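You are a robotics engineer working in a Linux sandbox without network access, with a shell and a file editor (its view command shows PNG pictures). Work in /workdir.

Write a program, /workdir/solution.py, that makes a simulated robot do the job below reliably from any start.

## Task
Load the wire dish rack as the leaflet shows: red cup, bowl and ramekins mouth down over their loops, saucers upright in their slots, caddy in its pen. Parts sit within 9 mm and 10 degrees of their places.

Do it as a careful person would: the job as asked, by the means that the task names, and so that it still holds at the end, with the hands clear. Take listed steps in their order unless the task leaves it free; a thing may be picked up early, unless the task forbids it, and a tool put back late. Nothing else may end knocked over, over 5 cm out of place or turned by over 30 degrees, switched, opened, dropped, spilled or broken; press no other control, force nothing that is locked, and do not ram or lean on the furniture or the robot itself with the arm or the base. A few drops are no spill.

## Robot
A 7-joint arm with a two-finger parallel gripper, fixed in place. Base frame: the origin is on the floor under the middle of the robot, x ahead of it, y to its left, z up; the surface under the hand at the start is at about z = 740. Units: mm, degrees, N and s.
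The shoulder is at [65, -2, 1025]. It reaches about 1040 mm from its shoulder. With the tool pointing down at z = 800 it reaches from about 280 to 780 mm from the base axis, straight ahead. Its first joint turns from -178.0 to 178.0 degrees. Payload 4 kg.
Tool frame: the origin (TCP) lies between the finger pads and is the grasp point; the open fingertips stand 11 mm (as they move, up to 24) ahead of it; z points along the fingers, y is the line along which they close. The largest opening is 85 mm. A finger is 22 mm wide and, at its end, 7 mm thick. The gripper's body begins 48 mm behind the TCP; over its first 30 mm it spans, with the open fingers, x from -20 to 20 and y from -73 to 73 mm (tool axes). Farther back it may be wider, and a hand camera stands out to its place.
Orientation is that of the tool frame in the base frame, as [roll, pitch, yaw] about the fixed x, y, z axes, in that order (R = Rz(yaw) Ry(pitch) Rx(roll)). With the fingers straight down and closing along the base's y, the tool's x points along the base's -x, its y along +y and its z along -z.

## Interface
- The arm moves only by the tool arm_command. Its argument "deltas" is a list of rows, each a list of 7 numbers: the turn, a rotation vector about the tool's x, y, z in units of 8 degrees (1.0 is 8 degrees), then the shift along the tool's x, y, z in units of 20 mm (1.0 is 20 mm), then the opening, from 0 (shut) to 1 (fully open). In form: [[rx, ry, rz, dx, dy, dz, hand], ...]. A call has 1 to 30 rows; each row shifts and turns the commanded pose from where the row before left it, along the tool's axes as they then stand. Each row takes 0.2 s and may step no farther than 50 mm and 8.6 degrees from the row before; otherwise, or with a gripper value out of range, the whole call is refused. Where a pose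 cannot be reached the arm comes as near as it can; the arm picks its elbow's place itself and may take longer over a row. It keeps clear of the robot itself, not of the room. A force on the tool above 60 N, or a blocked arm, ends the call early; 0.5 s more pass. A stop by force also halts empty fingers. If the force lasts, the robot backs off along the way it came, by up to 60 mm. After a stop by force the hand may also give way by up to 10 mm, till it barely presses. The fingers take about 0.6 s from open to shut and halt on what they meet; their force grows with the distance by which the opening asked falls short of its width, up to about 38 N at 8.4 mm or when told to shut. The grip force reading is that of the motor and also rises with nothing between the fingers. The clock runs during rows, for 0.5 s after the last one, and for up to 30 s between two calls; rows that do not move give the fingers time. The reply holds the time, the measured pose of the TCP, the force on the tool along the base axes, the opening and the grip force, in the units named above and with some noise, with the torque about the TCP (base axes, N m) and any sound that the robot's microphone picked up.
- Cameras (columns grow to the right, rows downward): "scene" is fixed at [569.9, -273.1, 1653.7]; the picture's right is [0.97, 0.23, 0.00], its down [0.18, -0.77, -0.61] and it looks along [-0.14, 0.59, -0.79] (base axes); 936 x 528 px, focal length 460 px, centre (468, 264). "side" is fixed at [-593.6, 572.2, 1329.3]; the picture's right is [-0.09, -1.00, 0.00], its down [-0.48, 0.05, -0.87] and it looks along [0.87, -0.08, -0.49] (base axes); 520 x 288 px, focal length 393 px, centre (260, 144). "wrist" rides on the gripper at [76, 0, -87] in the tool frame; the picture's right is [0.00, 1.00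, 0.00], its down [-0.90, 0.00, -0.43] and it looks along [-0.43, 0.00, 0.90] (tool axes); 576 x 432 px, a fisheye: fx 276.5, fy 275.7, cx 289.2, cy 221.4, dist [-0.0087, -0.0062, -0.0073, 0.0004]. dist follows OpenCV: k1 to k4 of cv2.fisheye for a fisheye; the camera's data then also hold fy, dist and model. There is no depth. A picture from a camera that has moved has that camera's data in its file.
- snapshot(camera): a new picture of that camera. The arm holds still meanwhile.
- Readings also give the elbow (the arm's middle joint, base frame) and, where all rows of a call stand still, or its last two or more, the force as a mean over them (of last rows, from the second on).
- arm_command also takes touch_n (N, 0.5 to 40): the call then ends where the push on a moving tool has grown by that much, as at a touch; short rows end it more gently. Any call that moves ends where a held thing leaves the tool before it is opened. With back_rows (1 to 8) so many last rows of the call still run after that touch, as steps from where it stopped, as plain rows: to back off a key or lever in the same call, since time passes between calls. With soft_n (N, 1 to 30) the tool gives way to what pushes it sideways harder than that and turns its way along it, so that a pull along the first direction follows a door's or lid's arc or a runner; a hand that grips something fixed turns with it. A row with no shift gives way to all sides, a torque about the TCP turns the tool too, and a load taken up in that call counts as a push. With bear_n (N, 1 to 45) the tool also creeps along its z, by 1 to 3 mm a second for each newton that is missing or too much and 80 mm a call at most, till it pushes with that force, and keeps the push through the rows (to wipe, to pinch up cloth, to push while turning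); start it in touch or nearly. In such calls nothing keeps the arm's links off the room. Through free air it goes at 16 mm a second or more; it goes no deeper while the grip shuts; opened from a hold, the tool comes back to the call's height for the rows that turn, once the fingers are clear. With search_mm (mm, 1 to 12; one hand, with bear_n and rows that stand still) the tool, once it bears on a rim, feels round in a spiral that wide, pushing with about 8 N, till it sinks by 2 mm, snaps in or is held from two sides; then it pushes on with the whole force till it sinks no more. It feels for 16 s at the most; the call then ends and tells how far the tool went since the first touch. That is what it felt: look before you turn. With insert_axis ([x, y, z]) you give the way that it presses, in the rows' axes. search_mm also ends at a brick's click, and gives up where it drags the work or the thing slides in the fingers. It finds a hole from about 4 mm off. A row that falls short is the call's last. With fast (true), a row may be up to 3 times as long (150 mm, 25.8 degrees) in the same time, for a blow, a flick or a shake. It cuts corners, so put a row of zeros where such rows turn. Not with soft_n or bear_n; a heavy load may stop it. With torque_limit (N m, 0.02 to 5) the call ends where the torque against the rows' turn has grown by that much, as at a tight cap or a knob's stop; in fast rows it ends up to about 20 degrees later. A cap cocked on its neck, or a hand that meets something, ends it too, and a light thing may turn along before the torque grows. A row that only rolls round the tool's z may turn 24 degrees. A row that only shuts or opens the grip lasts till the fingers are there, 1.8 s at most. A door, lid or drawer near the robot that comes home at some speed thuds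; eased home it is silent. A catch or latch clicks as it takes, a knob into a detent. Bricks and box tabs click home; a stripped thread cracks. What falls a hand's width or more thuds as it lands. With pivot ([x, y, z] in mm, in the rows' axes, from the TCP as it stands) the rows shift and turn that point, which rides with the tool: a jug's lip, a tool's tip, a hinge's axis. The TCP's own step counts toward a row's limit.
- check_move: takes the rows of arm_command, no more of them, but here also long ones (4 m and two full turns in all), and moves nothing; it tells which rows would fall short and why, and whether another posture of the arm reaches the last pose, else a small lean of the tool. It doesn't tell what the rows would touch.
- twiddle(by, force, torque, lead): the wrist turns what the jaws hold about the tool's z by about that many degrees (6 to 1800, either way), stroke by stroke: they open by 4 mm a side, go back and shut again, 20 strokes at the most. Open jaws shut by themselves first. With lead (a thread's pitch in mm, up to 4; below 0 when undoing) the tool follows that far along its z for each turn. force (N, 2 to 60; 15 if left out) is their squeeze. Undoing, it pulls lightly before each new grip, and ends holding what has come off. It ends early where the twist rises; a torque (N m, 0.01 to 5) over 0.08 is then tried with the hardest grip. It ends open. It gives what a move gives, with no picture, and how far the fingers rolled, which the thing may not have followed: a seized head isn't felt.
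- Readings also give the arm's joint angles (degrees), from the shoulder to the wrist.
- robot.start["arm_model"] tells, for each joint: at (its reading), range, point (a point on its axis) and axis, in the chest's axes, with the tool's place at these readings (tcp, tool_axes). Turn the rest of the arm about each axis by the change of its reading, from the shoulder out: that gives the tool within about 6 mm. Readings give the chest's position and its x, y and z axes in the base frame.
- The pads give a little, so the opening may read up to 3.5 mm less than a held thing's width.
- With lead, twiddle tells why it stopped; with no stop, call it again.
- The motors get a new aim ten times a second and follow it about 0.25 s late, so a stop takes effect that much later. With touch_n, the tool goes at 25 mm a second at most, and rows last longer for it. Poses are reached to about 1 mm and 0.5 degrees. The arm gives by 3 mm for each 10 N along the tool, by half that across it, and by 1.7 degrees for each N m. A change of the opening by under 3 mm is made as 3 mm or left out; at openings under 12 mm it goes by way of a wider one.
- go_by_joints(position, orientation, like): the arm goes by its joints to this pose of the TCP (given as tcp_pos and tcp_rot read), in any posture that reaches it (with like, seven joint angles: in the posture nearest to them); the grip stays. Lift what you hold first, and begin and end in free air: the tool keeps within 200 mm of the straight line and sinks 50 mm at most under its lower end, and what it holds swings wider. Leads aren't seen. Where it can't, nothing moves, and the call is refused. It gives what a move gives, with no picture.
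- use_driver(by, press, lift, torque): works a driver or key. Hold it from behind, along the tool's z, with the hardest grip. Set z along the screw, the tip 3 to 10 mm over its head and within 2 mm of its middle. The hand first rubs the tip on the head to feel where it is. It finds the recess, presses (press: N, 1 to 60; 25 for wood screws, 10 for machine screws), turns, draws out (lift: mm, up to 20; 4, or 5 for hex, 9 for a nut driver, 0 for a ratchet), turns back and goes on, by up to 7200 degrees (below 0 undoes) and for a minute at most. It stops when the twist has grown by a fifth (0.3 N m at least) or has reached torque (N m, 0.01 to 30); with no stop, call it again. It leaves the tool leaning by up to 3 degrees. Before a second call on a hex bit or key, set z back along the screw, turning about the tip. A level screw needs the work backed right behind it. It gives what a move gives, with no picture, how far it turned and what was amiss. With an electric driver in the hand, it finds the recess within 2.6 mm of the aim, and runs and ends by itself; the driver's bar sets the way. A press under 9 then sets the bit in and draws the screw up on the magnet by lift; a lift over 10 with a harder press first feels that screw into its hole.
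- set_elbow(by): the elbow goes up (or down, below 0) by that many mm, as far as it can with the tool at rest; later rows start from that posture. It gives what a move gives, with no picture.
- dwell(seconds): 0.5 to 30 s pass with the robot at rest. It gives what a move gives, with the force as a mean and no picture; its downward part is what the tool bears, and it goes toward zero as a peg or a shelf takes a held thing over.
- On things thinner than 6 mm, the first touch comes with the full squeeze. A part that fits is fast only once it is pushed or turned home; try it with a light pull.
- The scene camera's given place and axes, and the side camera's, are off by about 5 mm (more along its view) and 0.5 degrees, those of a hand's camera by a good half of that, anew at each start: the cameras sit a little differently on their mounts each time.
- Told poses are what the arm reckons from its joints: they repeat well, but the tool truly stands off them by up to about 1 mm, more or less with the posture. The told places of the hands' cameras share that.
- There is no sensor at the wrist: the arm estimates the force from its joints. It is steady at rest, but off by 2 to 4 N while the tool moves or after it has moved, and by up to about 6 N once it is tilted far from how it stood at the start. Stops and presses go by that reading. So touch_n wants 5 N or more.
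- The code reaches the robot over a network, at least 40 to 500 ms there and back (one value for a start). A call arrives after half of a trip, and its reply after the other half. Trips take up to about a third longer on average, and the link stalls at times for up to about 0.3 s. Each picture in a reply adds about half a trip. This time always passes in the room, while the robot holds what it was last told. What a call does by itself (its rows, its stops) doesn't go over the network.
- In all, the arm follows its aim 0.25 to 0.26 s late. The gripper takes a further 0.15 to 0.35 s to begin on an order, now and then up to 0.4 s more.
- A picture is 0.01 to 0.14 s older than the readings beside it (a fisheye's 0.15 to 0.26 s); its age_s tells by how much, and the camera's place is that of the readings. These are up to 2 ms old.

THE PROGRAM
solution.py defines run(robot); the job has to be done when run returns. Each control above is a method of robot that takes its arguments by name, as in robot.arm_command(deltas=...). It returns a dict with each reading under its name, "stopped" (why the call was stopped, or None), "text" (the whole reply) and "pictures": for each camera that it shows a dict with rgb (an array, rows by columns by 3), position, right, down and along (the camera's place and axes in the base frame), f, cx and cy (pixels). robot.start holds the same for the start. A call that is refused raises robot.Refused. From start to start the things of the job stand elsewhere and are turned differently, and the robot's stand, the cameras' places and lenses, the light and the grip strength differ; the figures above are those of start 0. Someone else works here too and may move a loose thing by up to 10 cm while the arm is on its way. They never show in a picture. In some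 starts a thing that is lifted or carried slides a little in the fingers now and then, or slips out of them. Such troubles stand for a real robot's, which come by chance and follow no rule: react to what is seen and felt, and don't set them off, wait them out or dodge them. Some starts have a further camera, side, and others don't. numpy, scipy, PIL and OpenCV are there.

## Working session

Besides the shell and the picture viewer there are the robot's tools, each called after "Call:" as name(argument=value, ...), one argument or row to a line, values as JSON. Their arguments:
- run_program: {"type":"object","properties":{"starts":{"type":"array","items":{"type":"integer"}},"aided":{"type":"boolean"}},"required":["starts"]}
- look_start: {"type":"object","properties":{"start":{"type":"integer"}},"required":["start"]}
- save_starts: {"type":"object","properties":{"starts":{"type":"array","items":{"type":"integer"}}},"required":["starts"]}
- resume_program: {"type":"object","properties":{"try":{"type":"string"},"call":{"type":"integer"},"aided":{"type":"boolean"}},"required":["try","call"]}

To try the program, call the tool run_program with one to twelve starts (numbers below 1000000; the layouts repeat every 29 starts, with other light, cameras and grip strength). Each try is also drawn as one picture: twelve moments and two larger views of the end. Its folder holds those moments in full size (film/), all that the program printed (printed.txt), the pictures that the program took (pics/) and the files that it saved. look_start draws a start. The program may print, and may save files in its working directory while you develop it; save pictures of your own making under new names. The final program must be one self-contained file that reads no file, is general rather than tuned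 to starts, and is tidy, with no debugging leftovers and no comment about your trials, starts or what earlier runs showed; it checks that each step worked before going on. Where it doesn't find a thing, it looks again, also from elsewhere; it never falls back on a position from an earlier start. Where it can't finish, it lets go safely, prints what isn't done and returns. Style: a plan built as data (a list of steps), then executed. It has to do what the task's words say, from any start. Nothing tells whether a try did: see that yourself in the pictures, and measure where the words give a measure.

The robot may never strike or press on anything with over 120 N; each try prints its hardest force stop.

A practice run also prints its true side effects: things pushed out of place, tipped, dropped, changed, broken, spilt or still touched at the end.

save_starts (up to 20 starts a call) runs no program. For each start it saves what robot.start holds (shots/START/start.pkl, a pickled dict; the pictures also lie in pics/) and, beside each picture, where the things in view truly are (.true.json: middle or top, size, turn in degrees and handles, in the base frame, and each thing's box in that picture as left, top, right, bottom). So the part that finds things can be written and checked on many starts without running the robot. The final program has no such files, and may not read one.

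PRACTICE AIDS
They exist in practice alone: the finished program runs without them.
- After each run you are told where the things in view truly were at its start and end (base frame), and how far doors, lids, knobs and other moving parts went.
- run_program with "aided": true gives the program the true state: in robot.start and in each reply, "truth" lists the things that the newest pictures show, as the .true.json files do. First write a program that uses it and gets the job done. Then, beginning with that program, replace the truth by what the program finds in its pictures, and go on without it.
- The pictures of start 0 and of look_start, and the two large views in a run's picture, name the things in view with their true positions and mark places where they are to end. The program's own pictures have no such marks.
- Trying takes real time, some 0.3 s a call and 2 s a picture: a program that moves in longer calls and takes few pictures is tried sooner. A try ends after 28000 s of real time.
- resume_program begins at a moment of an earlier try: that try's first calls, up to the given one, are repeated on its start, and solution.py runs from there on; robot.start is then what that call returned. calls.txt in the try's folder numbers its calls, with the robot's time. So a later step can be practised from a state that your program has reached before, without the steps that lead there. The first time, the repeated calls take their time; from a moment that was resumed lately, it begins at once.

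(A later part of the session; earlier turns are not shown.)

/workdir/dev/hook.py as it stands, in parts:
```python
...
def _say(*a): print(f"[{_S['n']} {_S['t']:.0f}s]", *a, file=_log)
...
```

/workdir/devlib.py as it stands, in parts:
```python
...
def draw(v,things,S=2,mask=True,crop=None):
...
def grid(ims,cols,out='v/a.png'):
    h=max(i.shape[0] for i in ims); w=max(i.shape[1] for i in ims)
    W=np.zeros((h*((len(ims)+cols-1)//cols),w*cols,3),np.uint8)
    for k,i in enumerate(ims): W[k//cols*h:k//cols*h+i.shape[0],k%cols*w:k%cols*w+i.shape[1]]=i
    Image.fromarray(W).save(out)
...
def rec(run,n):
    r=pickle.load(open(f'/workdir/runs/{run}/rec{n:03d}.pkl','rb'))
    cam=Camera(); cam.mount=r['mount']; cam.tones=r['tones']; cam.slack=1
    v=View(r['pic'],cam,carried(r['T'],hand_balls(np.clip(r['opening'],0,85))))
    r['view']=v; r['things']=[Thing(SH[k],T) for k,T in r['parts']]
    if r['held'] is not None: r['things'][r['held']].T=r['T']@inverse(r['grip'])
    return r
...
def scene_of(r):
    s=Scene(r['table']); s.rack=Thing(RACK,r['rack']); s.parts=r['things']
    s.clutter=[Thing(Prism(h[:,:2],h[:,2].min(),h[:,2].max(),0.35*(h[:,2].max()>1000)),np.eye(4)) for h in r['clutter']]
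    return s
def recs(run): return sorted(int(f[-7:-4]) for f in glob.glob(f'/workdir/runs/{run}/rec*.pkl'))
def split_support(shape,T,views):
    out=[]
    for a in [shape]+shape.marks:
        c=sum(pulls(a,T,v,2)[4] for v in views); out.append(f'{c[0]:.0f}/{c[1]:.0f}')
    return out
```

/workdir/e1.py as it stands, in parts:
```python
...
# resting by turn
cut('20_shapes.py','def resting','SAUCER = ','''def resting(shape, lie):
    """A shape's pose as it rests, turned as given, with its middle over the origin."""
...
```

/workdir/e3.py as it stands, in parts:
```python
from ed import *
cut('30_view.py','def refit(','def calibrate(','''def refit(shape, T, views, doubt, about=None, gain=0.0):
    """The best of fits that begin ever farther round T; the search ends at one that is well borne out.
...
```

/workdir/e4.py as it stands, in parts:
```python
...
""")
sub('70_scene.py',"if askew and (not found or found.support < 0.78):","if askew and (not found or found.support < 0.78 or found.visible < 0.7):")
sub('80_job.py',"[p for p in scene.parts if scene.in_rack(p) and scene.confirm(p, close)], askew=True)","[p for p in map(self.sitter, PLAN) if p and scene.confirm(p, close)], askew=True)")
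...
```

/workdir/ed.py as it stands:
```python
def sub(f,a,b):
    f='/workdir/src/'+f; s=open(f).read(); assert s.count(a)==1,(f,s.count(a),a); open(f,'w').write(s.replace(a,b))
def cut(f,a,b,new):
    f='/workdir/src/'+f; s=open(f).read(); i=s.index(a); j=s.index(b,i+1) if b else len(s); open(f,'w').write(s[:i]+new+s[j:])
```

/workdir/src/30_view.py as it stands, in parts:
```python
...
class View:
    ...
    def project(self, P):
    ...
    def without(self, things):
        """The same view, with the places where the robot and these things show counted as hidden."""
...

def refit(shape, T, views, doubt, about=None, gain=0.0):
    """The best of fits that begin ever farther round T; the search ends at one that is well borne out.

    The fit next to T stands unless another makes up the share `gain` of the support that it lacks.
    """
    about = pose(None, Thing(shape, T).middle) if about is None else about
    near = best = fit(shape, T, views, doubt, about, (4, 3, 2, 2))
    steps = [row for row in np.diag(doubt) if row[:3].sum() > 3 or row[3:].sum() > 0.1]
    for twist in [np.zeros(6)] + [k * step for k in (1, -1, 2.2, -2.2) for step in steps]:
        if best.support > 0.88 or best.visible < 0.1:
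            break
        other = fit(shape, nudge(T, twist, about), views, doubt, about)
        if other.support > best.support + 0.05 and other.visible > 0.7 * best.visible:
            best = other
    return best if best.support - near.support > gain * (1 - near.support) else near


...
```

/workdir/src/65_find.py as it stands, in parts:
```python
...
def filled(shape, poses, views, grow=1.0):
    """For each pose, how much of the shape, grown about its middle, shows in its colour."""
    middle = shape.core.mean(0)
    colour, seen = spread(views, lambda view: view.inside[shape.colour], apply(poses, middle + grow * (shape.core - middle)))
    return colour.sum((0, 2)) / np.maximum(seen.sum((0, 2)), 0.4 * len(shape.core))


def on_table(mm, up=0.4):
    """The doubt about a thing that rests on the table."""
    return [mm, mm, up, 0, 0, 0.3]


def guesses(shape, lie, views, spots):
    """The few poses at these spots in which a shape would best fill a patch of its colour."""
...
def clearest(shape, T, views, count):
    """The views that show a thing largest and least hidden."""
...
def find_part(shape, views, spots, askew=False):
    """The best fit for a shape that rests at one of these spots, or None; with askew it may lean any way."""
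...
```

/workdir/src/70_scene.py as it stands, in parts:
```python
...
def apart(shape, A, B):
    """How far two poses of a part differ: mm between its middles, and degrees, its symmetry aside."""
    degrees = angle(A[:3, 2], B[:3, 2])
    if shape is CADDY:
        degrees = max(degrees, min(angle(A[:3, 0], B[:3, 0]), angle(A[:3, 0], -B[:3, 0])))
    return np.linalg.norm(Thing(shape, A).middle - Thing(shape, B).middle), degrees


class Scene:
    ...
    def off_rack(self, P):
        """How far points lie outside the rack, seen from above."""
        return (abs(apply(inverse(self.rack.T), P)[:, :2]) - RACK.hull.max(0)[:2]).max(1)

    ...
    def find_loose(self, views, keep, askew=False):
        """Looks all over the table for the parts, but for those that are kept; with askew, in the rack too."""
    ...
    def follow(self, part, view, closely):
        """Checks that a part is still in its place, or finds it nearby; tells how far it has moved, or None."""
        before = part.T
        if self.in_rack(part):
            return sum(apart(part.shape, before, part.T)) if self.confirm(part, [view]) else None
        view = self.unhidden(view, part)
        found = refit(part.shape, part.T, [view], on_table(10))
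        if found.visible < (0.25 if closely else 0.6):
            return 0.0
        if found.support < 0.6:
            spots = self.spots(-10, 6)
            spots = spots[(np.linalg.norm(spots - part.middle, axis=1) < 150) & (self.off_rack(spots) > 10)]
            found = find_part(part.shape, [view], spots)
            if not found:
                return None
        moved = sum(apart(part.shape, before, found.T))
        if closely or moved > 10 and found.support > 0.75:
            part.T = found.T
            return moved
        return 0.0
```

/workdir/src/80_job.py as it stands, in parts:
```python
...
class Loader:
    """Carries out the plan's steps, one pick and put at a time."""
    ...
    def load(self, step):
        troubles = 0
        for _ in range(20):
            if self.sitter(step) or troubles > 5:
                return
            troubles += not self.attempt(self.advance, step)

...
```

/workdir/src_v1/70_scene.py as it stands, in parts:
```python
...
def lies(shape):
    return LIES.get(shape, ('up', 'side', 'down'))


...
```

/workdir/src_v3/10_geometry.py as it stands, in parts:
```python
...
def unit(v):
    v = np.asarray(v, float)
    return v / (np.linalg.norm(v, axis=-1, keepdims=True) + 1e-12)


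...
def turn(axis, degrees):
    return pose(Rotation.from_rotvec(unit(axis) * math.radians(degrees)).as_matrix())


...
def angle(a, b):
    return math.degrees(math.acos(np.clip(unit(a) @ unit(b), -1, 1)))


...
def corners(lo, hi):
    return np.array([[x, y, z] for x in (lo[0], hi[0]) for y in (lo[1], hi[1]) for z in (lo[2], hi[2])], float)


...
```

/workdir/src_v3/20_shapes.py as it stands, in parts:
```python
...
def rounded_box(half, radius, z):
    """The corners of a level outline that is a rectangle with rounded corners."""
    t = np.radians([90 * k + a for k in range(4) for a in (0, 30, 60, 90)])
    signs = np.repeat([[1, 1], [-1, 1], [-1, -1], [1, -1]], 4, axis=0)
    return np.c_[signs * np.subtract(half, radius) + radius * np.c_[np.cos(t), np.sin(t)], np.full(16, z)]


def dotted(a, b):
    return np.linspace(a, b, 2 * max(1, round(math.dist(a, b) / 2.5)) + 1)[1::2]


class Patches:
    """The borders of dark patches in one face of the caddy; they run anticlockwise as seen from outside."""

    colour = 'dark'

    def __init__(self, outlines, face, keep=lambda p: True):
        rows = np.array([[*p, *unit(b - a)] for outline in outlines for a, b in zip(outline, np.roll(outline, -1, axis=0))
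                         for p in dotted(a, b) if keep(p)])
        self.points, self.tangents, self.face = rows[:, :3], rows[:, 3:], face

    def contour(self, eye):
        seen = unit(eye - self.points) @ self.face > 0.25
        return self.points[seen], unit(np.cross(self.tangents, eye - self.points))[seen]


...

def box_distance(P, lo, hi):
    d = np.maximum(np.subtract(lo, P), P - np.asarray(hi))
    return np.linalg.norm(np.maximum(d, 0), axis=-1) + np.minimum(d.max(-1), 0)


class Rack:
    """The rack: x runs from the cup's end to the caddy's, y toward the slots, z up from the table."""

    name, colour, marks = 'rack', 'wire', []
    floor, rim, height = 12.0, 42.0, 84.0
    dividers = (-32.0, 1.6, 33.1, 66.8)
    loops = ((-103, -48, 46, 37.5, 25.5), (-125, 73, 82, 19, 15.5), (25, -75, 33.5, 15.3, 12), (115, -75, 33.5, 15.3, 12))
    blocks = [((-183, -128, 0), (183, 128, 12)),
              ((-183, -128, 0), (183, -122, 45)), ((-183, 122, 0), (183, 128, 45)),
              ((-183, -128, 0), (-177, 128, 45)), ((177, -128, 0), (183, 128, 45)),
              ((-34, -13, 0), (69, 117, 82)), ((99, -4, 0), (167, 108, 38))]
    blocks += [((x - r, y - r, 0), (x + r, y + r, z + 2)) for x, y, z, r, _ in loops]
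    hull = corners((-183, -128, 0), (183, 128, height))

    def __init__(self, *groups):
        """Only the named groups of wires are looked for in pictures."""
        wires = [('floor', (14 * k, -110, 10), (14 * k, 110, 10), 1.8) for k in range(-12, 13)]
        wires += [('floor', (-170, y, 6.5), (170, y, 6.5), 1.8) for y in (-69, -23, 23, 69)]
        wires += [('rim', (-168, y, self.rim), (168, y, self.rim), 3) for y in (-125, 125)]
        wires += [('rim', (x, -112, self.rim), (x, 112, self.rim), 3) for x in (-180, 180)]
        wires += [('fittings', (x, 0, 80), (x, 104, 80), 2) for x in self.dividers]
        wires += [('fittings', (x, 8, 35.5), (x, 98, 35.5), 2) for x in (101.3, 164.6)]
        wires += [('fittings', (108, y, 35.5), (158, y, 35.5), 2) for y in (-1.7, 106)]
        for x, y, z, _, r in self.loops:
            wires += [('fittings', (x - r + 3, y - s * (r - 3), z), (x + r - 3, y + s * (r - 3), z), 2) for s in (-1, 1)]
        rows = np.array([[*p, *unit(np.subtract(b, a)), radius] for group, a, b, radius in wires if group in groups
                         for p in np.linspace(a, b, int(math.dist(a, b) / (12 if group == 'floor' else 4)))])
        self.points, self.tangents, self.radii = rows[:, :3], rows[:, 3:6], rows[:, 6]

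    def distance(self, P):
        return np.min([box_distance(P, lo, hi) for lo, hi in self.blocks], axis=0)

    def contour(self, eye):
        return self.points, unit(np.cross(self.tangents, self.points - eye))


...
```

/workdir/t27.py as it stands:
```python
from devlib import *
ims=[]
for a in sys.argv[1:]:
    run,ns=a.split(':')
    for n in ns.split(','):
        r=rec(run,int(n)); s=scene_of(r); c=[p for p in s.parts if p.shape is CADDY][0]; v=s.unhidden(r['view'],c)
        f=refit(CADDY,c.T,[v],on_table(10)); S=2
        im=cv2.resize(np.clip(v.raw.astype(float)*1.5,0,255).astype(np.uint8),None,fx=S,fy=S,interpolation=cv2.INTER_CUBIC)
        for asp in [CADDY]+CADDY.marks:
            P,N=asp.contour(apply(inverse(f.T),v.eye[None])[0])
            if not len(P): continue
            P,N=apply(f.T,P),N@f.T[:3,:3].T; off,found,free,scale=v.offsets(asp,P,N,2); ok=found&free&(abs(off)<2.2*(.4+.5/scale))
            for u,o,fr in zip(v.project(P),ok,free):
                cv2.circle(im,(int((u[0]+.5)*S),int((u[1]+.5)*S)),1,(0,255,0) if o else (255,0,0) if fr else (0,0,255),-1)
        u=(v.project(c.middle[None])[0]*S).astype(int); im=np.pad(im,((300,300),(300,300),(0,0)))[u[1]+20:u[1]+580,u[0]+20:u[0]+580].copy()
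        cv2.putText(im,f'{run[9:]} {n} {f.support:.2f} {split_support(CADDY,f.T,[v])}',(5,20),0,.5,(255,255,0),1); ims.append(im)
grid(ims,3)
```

View /workdir/v/a.png

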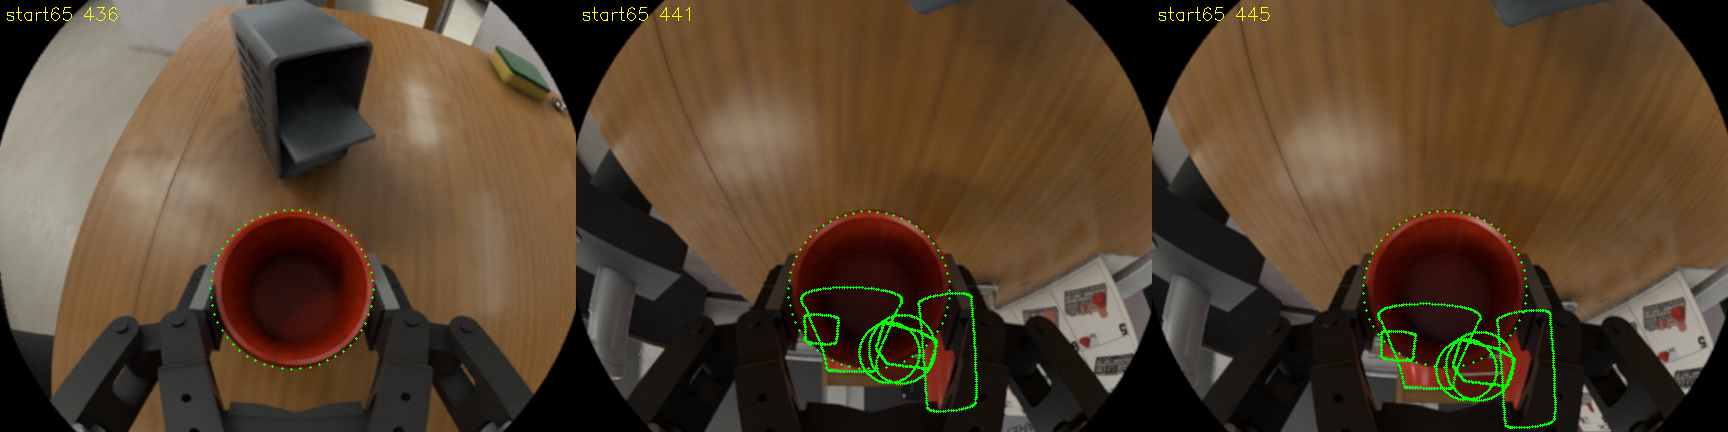

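```bash
cd /workdir; cat > t28.py <<'EOF'
from devlib import *
import time,re
def surveys(run):
    out=[]; N=recs(run)
    for l in open(f'runs/{run}/log.txt'):
        m=re.match(r'\[(\d+) \d+s\] survey',l)
        if m and int(m[1])>5: out.append([n for n in N if n>int(m[1])][:7])
    return out
def cases():
    C=[]
    for run in ('012_start58','012_start65','012_start86','011_start67','008_start12','009_start9','009_start7','009_start23'):
        k=0
        for ns in surveys(run):
            tr=[t for n in ns for t in pickle.load(open(f'runs/{run}/rec{n:03d}.pkl','rb'))['truth'] if 'caddy' in t['name']]
            if tr and abs(tr[-1]['centre'][2]-801)>3 and (k<2 or run[:3]=='012'): C.append((run,ns,tr[-1])); k+=1
    return C
if __name__=='__main__':
  for run,ns,tr in cases()[int(sys.argv[1])::2]:
    R=[rec(run,n) for n in ns]; s=scene_of(R[-1]); views=[r['view'] for r in R]; t=time.time()
    s.find_loose(views,[p for p in s.parts if p.shape is not CADDY],True)
    c=[p for p in s.parts if p.shape is CADDY]
    if not c: print(run,ns[0],'NONE',tr['tilt'],flush=True); continue
    c=c[0]; m=[v.without([p for p in s.parts if p is not c]) for v in views]; V=clearest(CADDY,c.T,m,3); f=fit(CADDY,c.T,V,np.zeros(6),reaches=(2,))
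    print(run,ns[0],'%.0fs'%(time.time()-t),f"err {np.linalg.norm(c.middle-tr['centre']):.1f} tilt {angle(c.T[:3,2],Z):.0f}/{tr['tilt']} x {angle(c.T[:3,0],Z):.0f} sup {f.support:.2f} vis {f.visible:.2f}",split_support(CADDY,c.T,V),flush=True)
EOF
export OMP_NUM_THREADS=1 OPENBLAS_NUM_THREADS=1; (python t28.py 0 & python t28.py 1; wait) 2>&1 | cut -c1-200 | sort
```

```text
008_start12 113 25s err 1.6 tilt 88/88 x 2 sup 0.86 vis 1.00 ['358/527', '9/9', '829/960', '0/0']
008_start12 60 6s err 2.4 tilt 0/0 x 90 sup 0.92 vis 1.00 ['276/354', '195/212', '0/0', '0/0']
009_start23 74 6s err 0.7 tilt 0/0 x 90 sup 0.99 vis 0.95 ['314/325', '190/195', '0/0', '320/320']
009_start9 80 23s err 1.5 tilt 0/0 x 90 sup 0.88 vis 0.76 ['382/426', '228/280', '0/0', '176/189']
009_start9 95 24s err 1.5 tilt 0/0 x 90 sup 0.91 vis 0.74 ['230/279', '174/195', '0/0', '173/186']
011_start67 108 44s err 1.4 tilt 2/0 x 88 sup 0.86 vis 1.00 ['245/533', '270/318', '308/351', '0/0']
011_start67 93 35s err 0.8 tilt 2/0 x 88 sup 0.87 vis 1.00 ['308/533', '271/318', '281/320', '0/0']
012_start58 101 6s err 2.4 tilt 88/88 x 2 sup 0.88 vis 0.97 ['279/331', '63/80', '563/633', '0/0']
012_start58 127 6s err 2.1 tilt 88/88 x 2 sup 0.89 vis 1.00 ['170/175', '0/0', '273/320', '0/0']
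012_start58 143 5s err 3.4 tilt 88/88 x 2 sup 0.96 vis 1.00 ['136/177', '0/0', '308/320', '0/0']
012_start58 158 6s err 3.6 tilt 88/88 x 2 sup 0.94 vis 0.97 ['263/331', '63/81', '605/632', '0/0']
012_start65 137 30s err 532.4 tilt 117/88 x 29 sup 0.58 vis 0.42 ['57/200', '0/0', '117/200', '0/0']
012_start65 152 30s err 527.2 tilt 122/88 x 49 sup 0.56 vis 0.49 ['43/247', '0/0', '105/186', '0/0']
012_start65 167 5s err 0.5 tilt 88/88 x 90 sup 0.88 vis 1.00 ['155/177', '0/0', '0/0', '0/0']
012_start65 185 31s err 539.3 tilt 102/88 x 25 sup 0.59 vis 0.48 ['49/199', '0/0', '163/274', '0/0']
012_start65 462 25s err 1039.8 tilt 155/88 x 90 sup 0.91 vis 0.42 ['68/75', '0/0', '0/0', '0/0']
012_start65 536 6s err 1.3 tilt 88/88 x 90 sup 0.90 vis 1.00 ['160/177', '0/0', '0/0', '0/0']
012_start65 636 33s err 0.8 tilt 0/0 x 90 sup 0.61 vis 0.96 ['422/496', '250/295', '0/0', '172/587']
012_start65 72 6s err 0.4 tilt 0/0 x 90 sup 0.82 vis 1.00 ['351/353', '158/212', '0/0', '217/320']
012_start65 87 6s err 0.3 tilt 0/0 x 90 sup 0.83 vis 1.00 ['175/178', '76/106', '0/0', '226/289']
012_start86 114 35s err 2.6 tilt 88/88 x 2 sup 0.64 vis 0.96 ['399/491', '71/85', '507/960', '0/0']
012_start86 129 35s err 4.1 tilt 82/88 x 10 sup 0.68 vis 0.93 ['242/317', '36/84', '224/332', '0/0']
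012_start86 153 35s err 2.1 tilt 88/88 x 2 sup 0.59 vis 0.94 ['245/314', '70/85', '295/640', '0/0']
012_start86 177 35s err 1.0 tilt 88/88 x 2 sup 0.64 vis 0.97 ['402/496', '71/87', '518/960', '0/0']
012_start86 201 35s err 12.2 tilt 80/88 x 11 sup 0.69 vis 0.98 ['177/303', '50/105', '244/320', '0/0']
```

```bash
cd /workdir; cat > t29.py <<'EOF'
from t28 import *
run='012_start65'; r=rec(run,129); TT=[p for p in r['things'] if p.shape is CADDY][0].T
ims=[]
for ns in surveys(run):
    if ns[0] not in (137,152,185): continue
    R=[rec(run,n) for n in ns]; s=scene_of(R[-1]); views=[r['view'] for r in R]
    masked=[v.without([p for p in s.parts if p.shape is not CADDY]+[s.rack]) for v in views]
    V=clearest(CADDY,TT,masked,3); f=fit(CADDY,TT,V,on_table(12))
    print(ns[0],'truth',len(V),f'{f.support:.2f} {f.visible:.2f} {f.merit:.2f}',filled(CADDY,f.T[None],masked),split_support(CADDY,f.T,V),[filled(CADDY,f.T[None],[v]).round(2)[0] for v in masked])
    spots=s.spots(-10,8); inside=s.off_rack(spots)<10
    for T in guesses(CADDY,CADDY.lies['end'],masked,spots[~inside]):
        V=clearest(CADDY,T,masked,3); f=fit(CADDY,T,V,on_table(12)); print('  ',np.array(apart(CADDY,T,TT)),np.array(apart(CADDY,f.T,TT)),f'{f.support:.2f} {f.visible:.2f} {f.merit:.2f}')
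    for v in clearest(CADDY,TT,masked,1):
        u=v.project(TT[None,:3,3])[0].astype(int); a=max(0,u[0]-70); b=max(0,u[1]-70); ims.append(draw(v,[(CADDY,TT)],3,True,(a,b,a+140,b+140)))
grid(ims,3)
EOF
python t29.py
```

```text
137 truth 2 0.54 0.94 1.42 [0.97] ['268/312', '0/0', '0/0', '71/320'] [np.float32(1.0), np.float32(0.99), np.float32(0.0), np.float32(0.0), np.float32(0.0), np.float32(0.92), np.float32(0.85)]
   [ 3.35 11.09] [0.52 0.12] 0.54 0.94 1.42
   [ 19.44 167.84] [ 21.1  172.89] 0.40 0.95 1.08
   [ 3.35 18.91] [0.52 3.34] 0.41 0.94 1.09
   [  7.06 145.73] [  9.62 145.45] 0.17 0.97 0.46
   [  8.16 138.62] [  5.99 142.02] 0.15 0.98 0.40
152 truth 2 0.47 1.00 1.32 [0.97] ['304/354', '0/0', '0/0', '159/640'] [np.float32(0.0), np.float32(0.0), np.float32(0.97), np.float32(1.0), np.float32(0.0), np.float32(0.94), np.float32(0.63)]
   [5.3  3.91] [0.37 0.65] 0.47 1.00 1.32
   [ 19.44 167.84] [ 22.21 173.08] 0.37 1.00 1.06
   [ 15.27 130.85] [ 16.98 133.35] 0.15 1.00 0.39
   [1019.07  167.84] [1020.44  170.83] 0.67 0.42 1.38
   [ 18.1  145.73] [ 16.94 145.45] 0.14 1.00 0.41
185 truth 2 0.53 0.94 1.39 [0.99] ['263/312', '0/0', '0/0', '70/320'] [np.float32(1.0), np.float32(1.0), np.float32(0.0), np.float32(0.0), np.float32(0.0), np.float32(0.97), np.float32(0.73)]
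   [ 3.35 11.09] [0.11 0.26] 0.53 0.94 1.39
   [ 19.44 173.65] [ 20.62 174.28] 0.41 0.95 1.12
   [ 3.35 18.91] [1.27 5.78] 0.37 0.94 0.97
   [ 19.44 153.45] [ 19.59 159.67] 0.22 0.96 0.59
   [ 15.27 130.85] [ 16.14 130.59] 0.11 0.97 0.29
```

View /workdir/v/a.png

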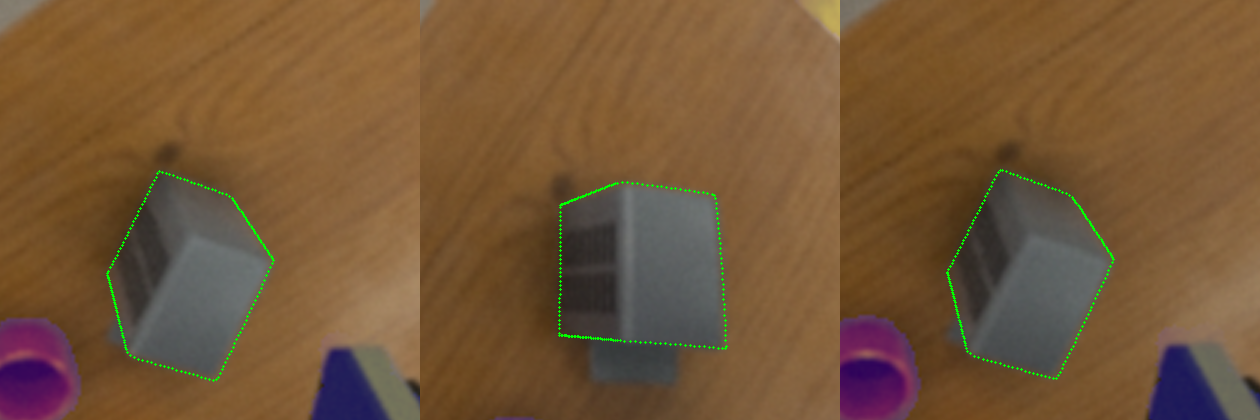

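```bash
cd /workdir; export OMP_NUM_THREADS=1 OPENBLAS_NUM_THREADS=1; (python t20.py > /tmp/t20_old.txt 2>&1 &  cat t21.py | head -30; wait); cat /tmp/t20_old.txt; rm -rf src_v4; cp -r src src_v4
cat > e6.py <<'EOF'
from ed import *
cut('20_shapes.py','class Patches:','class Rack:','''def box_distance(P, lo, hi):
    d = np.maximum(np.subtract(lo, P), P - np.asarray(hi))
    return np.linalg.norm(np.maximum(d, 0), axis=-1) + np.minimum(d.max(-1), 0)


def pierces(eye, P, box):
    """Whether the lines of sight through these points meet a box."""
    t = (np.array(box)[:, None] - eye) / (P - eye + 1e-9)
    return t.min(0).max(1) < t.max(0).min(1)


def edges(low, high):
    """Points on the edges of the convex body between two level outlines, each with the normals of its two faces."""
    sides, rows = unit(np.cross(np.roll(low, -1, axis=0) - low, high - low)), []
    for k in range(len(low)):
        for a, b, normals in ((low[k - 1], low[k], (-Z, sides[k - 1])), (high[k - 1], high[k], (Z, sides[k - 1])),
                              (low[k], high[k], (sides[k - 1], sides[k]))):
            rows += [[*p, *normals[0], *normals[1]] for p in dotted(a, b)]
    return np.array(rows)


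class Patches:
    """The borders of dark patches in one face of the caddy; they run anticlockwise as seen from outside."""

    colour = 'dark'

    def __init__(self, outlines, face):
        rows = np.array([[*p, *unit(b - a)] for outline in outlines for a, b in zip(outline, np.roll(outline, -1, axis=0))
                         for p in dotted(a, b)])
        self.points, self.tangents, self.face = rows[:, :3], rows[:, 3:], face

    def contour(self, eye):
        """The borders that face the eye, are near enough to be told apart and are not behind the tab."""
        rays = eye - self.points
        seen = (unit(rays) @ self.face > 0.25) & (np.hypot(rays[:, 0], rays[:, 2]) > (rays ** 2).sum(1) / 480)
        seen &= ~pierces(eye, self.points, Crate.tab + [[-3, -5, -1], [3, 5, 3]])
        return self.points[seen], unit(np.cross(self.tangents, rays))[seen]


class Crate:
    """The caddy: a tapered box, long along y, with a tab across its middle and dark slots on its long sides."""

    name, colour = 'caddy', 'slate'
    rim, height, radius = 74.5, 98.0, 57.0
    body, tab = np.array([[-28, -50, 0], [28, 50, rim]]), np.array([[-25, -2, rim], [25, 2, height]])

    def __init__(self):
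        low, high = rounded_box((25.7, 47), 5, 0), rounded_box((28, 50.2), 5, self.rim)
        tab = corners(*self.tab)[[6, 2, 0, 4, 7, 3, 1, 5]]
        self.edges = np.vstack([edges(low, high), edges(tab[:4], tab[4:])])
        slots = np.array([[(25.7 + (z + dz) / 32, y + dy, z + dz) for dy, dz in ((-3, 0), (3, 0), (3, 19.6), (-3, 19.6))]
                          for y in np.arange(-3.5, 4) * 10.75 for z in (14.4, 40)])
        self.marks = [Patches([rounded_box((25, 47.2), 4, self.rim)], Z), Patches(slots, X), Patches(slots * [-1, -1, 1], -X)]
        self.lies = {'up': np.eye(4), 'side': turn(Y, -88.2), 'end': turn(X, 87.5), 'down': turn(X, 155)}
        self.hull = np.vstack([low, high, self.edges[::9, :3], tab[4:]])
        self.core = np.array([[x, y, z] for x in (-20, 20) for y in (-40, -14, 14, 40) for z in (6, 36, 66)]
                             + [[x, 0, z] for x in (-12, 0, 12) for z in (84, 92)], float)

    def distance(self, P):
        return np.minimum(box_distance(P, *self.body), box_distance(P, *self.tab))

    def contour(self, eye):
        P, A, B = self.edges[:, :3], self.edges[:, 3:6], self.edges[:, 6:]
        a, b = ((eye - P) * A).sum(1), ((eye - P) * B).sum(1)
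        P, N = P[a * b < 0], unit(A * abs(b)[:, None] + B * abs(a)[:, None])[a * b < 0]
        clear = ~pierces(eye, P + 3 * N, self.tab) & ~(pierces(eye, P + N, self.body) & (abs(P[:, 1]) < 3) & (P[:, 2] >= self.rim))
        return P[clear], N[clear]


''')
cut('70_scene.py',"        if found.support < 0.6:\n            spots","        moved = sum(","""        if found.support < 0.6:
            spots = self.spots(-10, 6)
            spots = spots[(np.linalg.norm(spots - part.middle, axis=1) < 150) & (self.off_rack(spots) > 10)]
            other = find_part(part.shape, [view], spots)
            if other and other.support > found.support + 0.15:
                found = other
            elif found.support < 0.4 or filled(part.shape, found.T[None], [view])[0] < 0.5:
                return None
""")
EOF
python e6.py; (python t20.py & python t27.py 012_start58:95,120,175 012_start86:195 012_start65:131 012_start61:188; wait)
```

```text
from devlib import *
D={}
for run in sorted(glob.glob('runs/009*')):
    run=run[5:]
    for l in open(f'runs/{run}/log.txt'):
        if ('measure_grip caddy' in l or 'follow caddy' in l or 'confirm caddy' in l) and 'err [' in l:
            n=int(l[1:].split()[0]); r=rec(run,n); s=scene_of(r); c=[p for p in s.parts if p.shape is CADDY][0]
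            if not [t for t in r['truth'] if 'caddy' in t['name']] or np.linalg.norm(true_caddy(r)[:3,3]-c.T[:3,3])>20: continue
            v=s.unhidden(r['view'],c)
            f=refit(CADDY,c.T,[v],IN_HAND,r['T']) if 'measure' in l else refit(CADDY,c.T,[v],on_table(10) if 'follow' in l else [5,5,2,.06,.06,.06])
            if f.visible>.25: D.setdefault(l.split()[2],[]).append((f.support,*abs(Thing(CADDY,f.T).middle-Thing(CADDY,true_caddy(r)).middle),angle(f.T[:3,2],Z)))
for k,e in D.items(): e=np.array(e); print(k,len(e),'min sup %.2f'%e[:,0].min(),'mean',e.mean(0),'max',e[:,1:].max(0))
0.88/1.7 0.88/1.8 0.88/2.5 0.85/1.6 0.88/1.7 0.92/0.7 0.88/1.4 1.00/0.8 0.93/1.0 0.93/0.4 0.87/0.5 0.86/0.9 0.94/2.0
0.86/3.9 0.93/1.7 0.97/3.3 0.97/2.9 0.92/2.0 0.90/3.4 0.89/1.4 0.93/1.6 0.91/3.0 0.78/2.5 0.82/4.8 0.94/2.9
0.88/1.7 0.87/1.8 0.87/2.1 0.91/1.3 0.78/0.8 0.92/0.7 0.88/0.9 0.99/1.1 0.98/0.6 0.97/0.4 0.99/0.8 0.91/0.6 0.89/0.6
0.81/4.0 0.94/2.2 0.98/2.3 0.95/2.7 0.93/1.9 0.84/2.1 0.90/1.3 0.94/1.6 0.89/2.7 0.76/2.4 0.74/2.9 0.91/2.9
```

View /workdir/v/a.png

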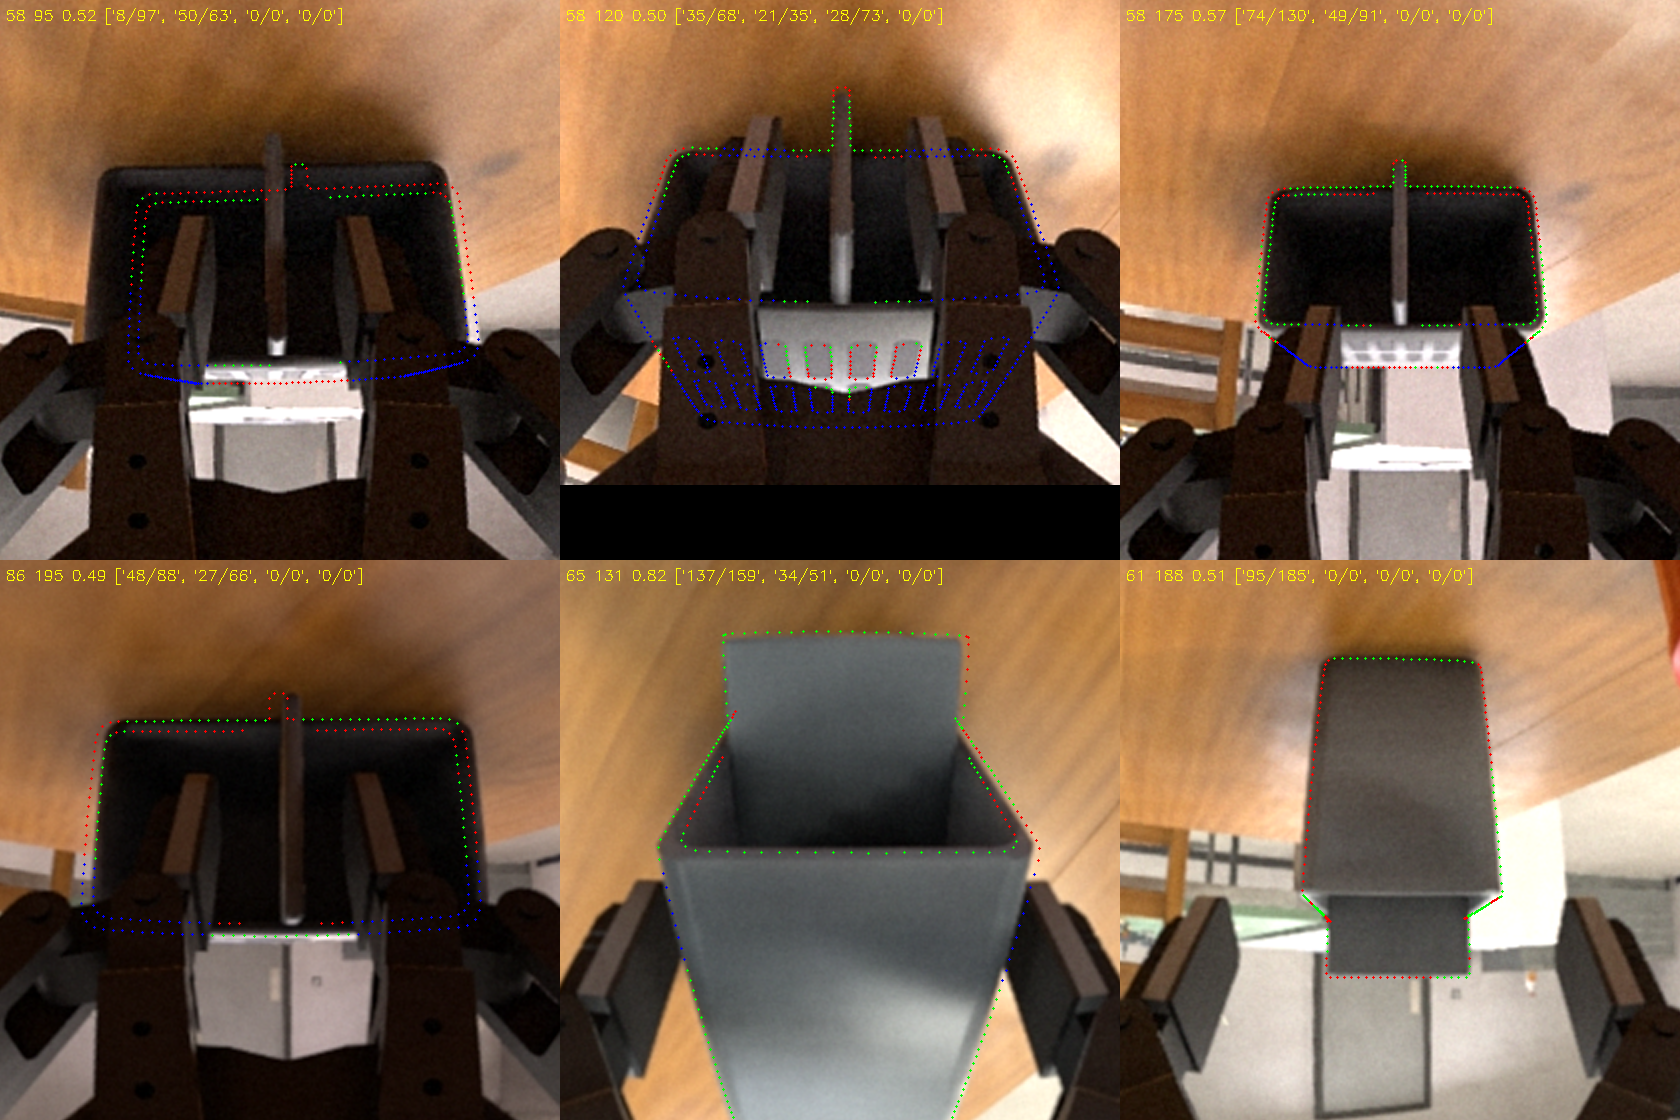

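```bash
cd /workdir; python - <<'EOF'
from ed import *
sub('30_view.py','about=None, gain=0.0):','about=None, gain=0.25):')
EOF
export OMP_NUM_THREADS=1 OPENBLAS_NUM_THREADS=1; (python t28.py 0 & python t28.py 1; wait) 2>&1 | cut -c1-200 | sort
```

```text
008_start12 113 34s err 1.0 tilt 88/88 x 2 sup 0.84 vis 0.98 ['447/577', '0/0', '320/380', '0/0']
008_start12 60 8s err 2.0 tilt 0/0 x 90 sup 0.96 vis 1.00 ['286/368', '96/98', '0/0', '0/0']
009_start23 74 8s err 0.9 tilt 0/0 x 90 sup 0.97 vis 0.94 ['315/345', '96/100', '0/0', '18/18']
009_start9 80 6s err 0.8 tilt 0/0 x 90 sup 0.90 vis 0.85 ['418/461', '86/98', '0/0', '0/0']
009_start9 95 46s err 0.7 tilt 0/0 x 90 sup 0.84 vis 0.80 ['246/301', '43/45', '0/0', '0/0']
011_start67 108 58s err 1.3 tilt 2/0 x 88 sup 0.91 vis 1.00 ['280/563', '275/302', '292/320', '0/0']
011_start67 93 38s err 0.7 tilt 2/0 x 88 sup 0.87 vis 1.00 ['327/562', '218/240', '269/320', '0/0']
012_start58 101 7s err 0.6 tilt 88/88 x 2 sup 0.94 vis 0.95 ['358/380', '0/0', '0/0', '0/0']
012_start58 127 7s err 1.8 tilt 88/88 x 2 sup 0.90 vis 1.00 ['207/207', '0/0', '227/277', '0/0']
012_start58 143 7s err 0.7 tilt 88/88 x 2 sup 0.97 vis 1.00 ['197/203', '0/0', '0/0', '0/0']
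012_start58 158 8s err 0.9 tilt 88/88 x 2 sup 0.87 vis 0.95 ['330/380', '0/0', '0/0', '0/0']
012_start65 137 7s err 0.4 tilt 88/88 x 90 sup 0.99 vis 0.88 ['320/322', '0/0', '0/0', '0/0']
012_start65 152 7s err 0.3 tilt 88/88 x 90 sup 0.97 vis 1.00 ['359/371', '0/0', '0/0', '0/0']
012_start65 167 8s err 0.1 tilt 88/88 x 90 sup 0.98 vis 1.00 ['186/190', '0/0', '0/0', '0/0']
012_start65 185 8s err 0.3 tilt 88/88 x 90 sup 0.98 vis 0.88 ['314/322', '0/0', '0/0', '0/0']
012_start65 462 7s err 0.5 tilt 88/88 x 90 sup 0.98 vis 1.00 ['359/368', '0/0', '0/0', '0/0']
012_start65 536 8s err 1.1 tilt 88/88 x 90 sup 0.99 vis 1.00 ['190/192', '0/0', '0/0', '0/0']
012_start65 636 8s err 1.0 tilt 0/0 x 90 sup 0.94 vis 0.93 ['446/518', '97/103', '0/0', '0/0']
012_start65 72 8s err 0.3 tilt 0/0 x 90 sup 0.96 vis 1.00 ['370/373', '35/51', '0/0', '0/0']
012_start65 87 8s err 0.3 tilt 0/0 x 90 sup 0.84 vis 1.00 ['186/188', '74/103', '0/0', '225/289']
012_start86 114 45s err 2.7 tilt 96/88 x 6 sup 0.96 vis 0.95 ['420/540', '0/0', '307/320', '0/0']
012_start86 129 11s err 3.6 tilt 88/88 x 2 sup 1.00 vis 0.94 ['209/351', '0/0', '320/320', '0/0']
012_start86 153 9s err 1.6 tilt 88/88 x 2 sup 0.86 vis 0.93 ['278/346', '0/0', '269/313', '0/0']
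012_start86 177 9s err 1.1 tilt 88/88 x 2 sup 0.86 vis 0.95 ['470/553', '0/0', '275/320', '0/0']
012_start86 201 9s err 3.5 tilt 88/88 x 2 sup 1.00 vis 0.93 ['206/350', '0/0', '320/320', '0/0']
```

```bash
cd /workdir; cat > dev/force.py <<'EOF'

_script = {}
_approach, _lay = Loader.approach, Loader.lay
def _f_approach(self, part, step):
    if not _script:
        x = self.scene.rack.T[:2, 3]; near = lambda *c: any(np.linalg.norm(x - p) < 6 for p in c)
        _script[CADDY] = [(1, 'side'), (5, None)] if near((370, 303)) else [(1, 'side')] if near((469, -169)) else [(2, 'end'), (4, None)] if near((447, 312)) else [(2, 'end')] if near((463, -201)) else []
    s = _script.get(part.shape)
    if not s: return _approach(self, part, step)
    k, lie = s.pop(0); old = WAYS[part.shape]; way = copy.copy(old[k]); way.lie = lie or way.lie
    _say('FORCED', part.shape.name, k, way.lie)
    WAYS[part.shape] = [Way([], 0, 0, ''), way]
    try: return _approach(self, part, step)
    finally: WAYS[part.shape] = old
Loader.approach = _f_approach
EOF
cat src/*.py dev/hook.py dev/force.py > solution.py
```

```text
(no output)
```

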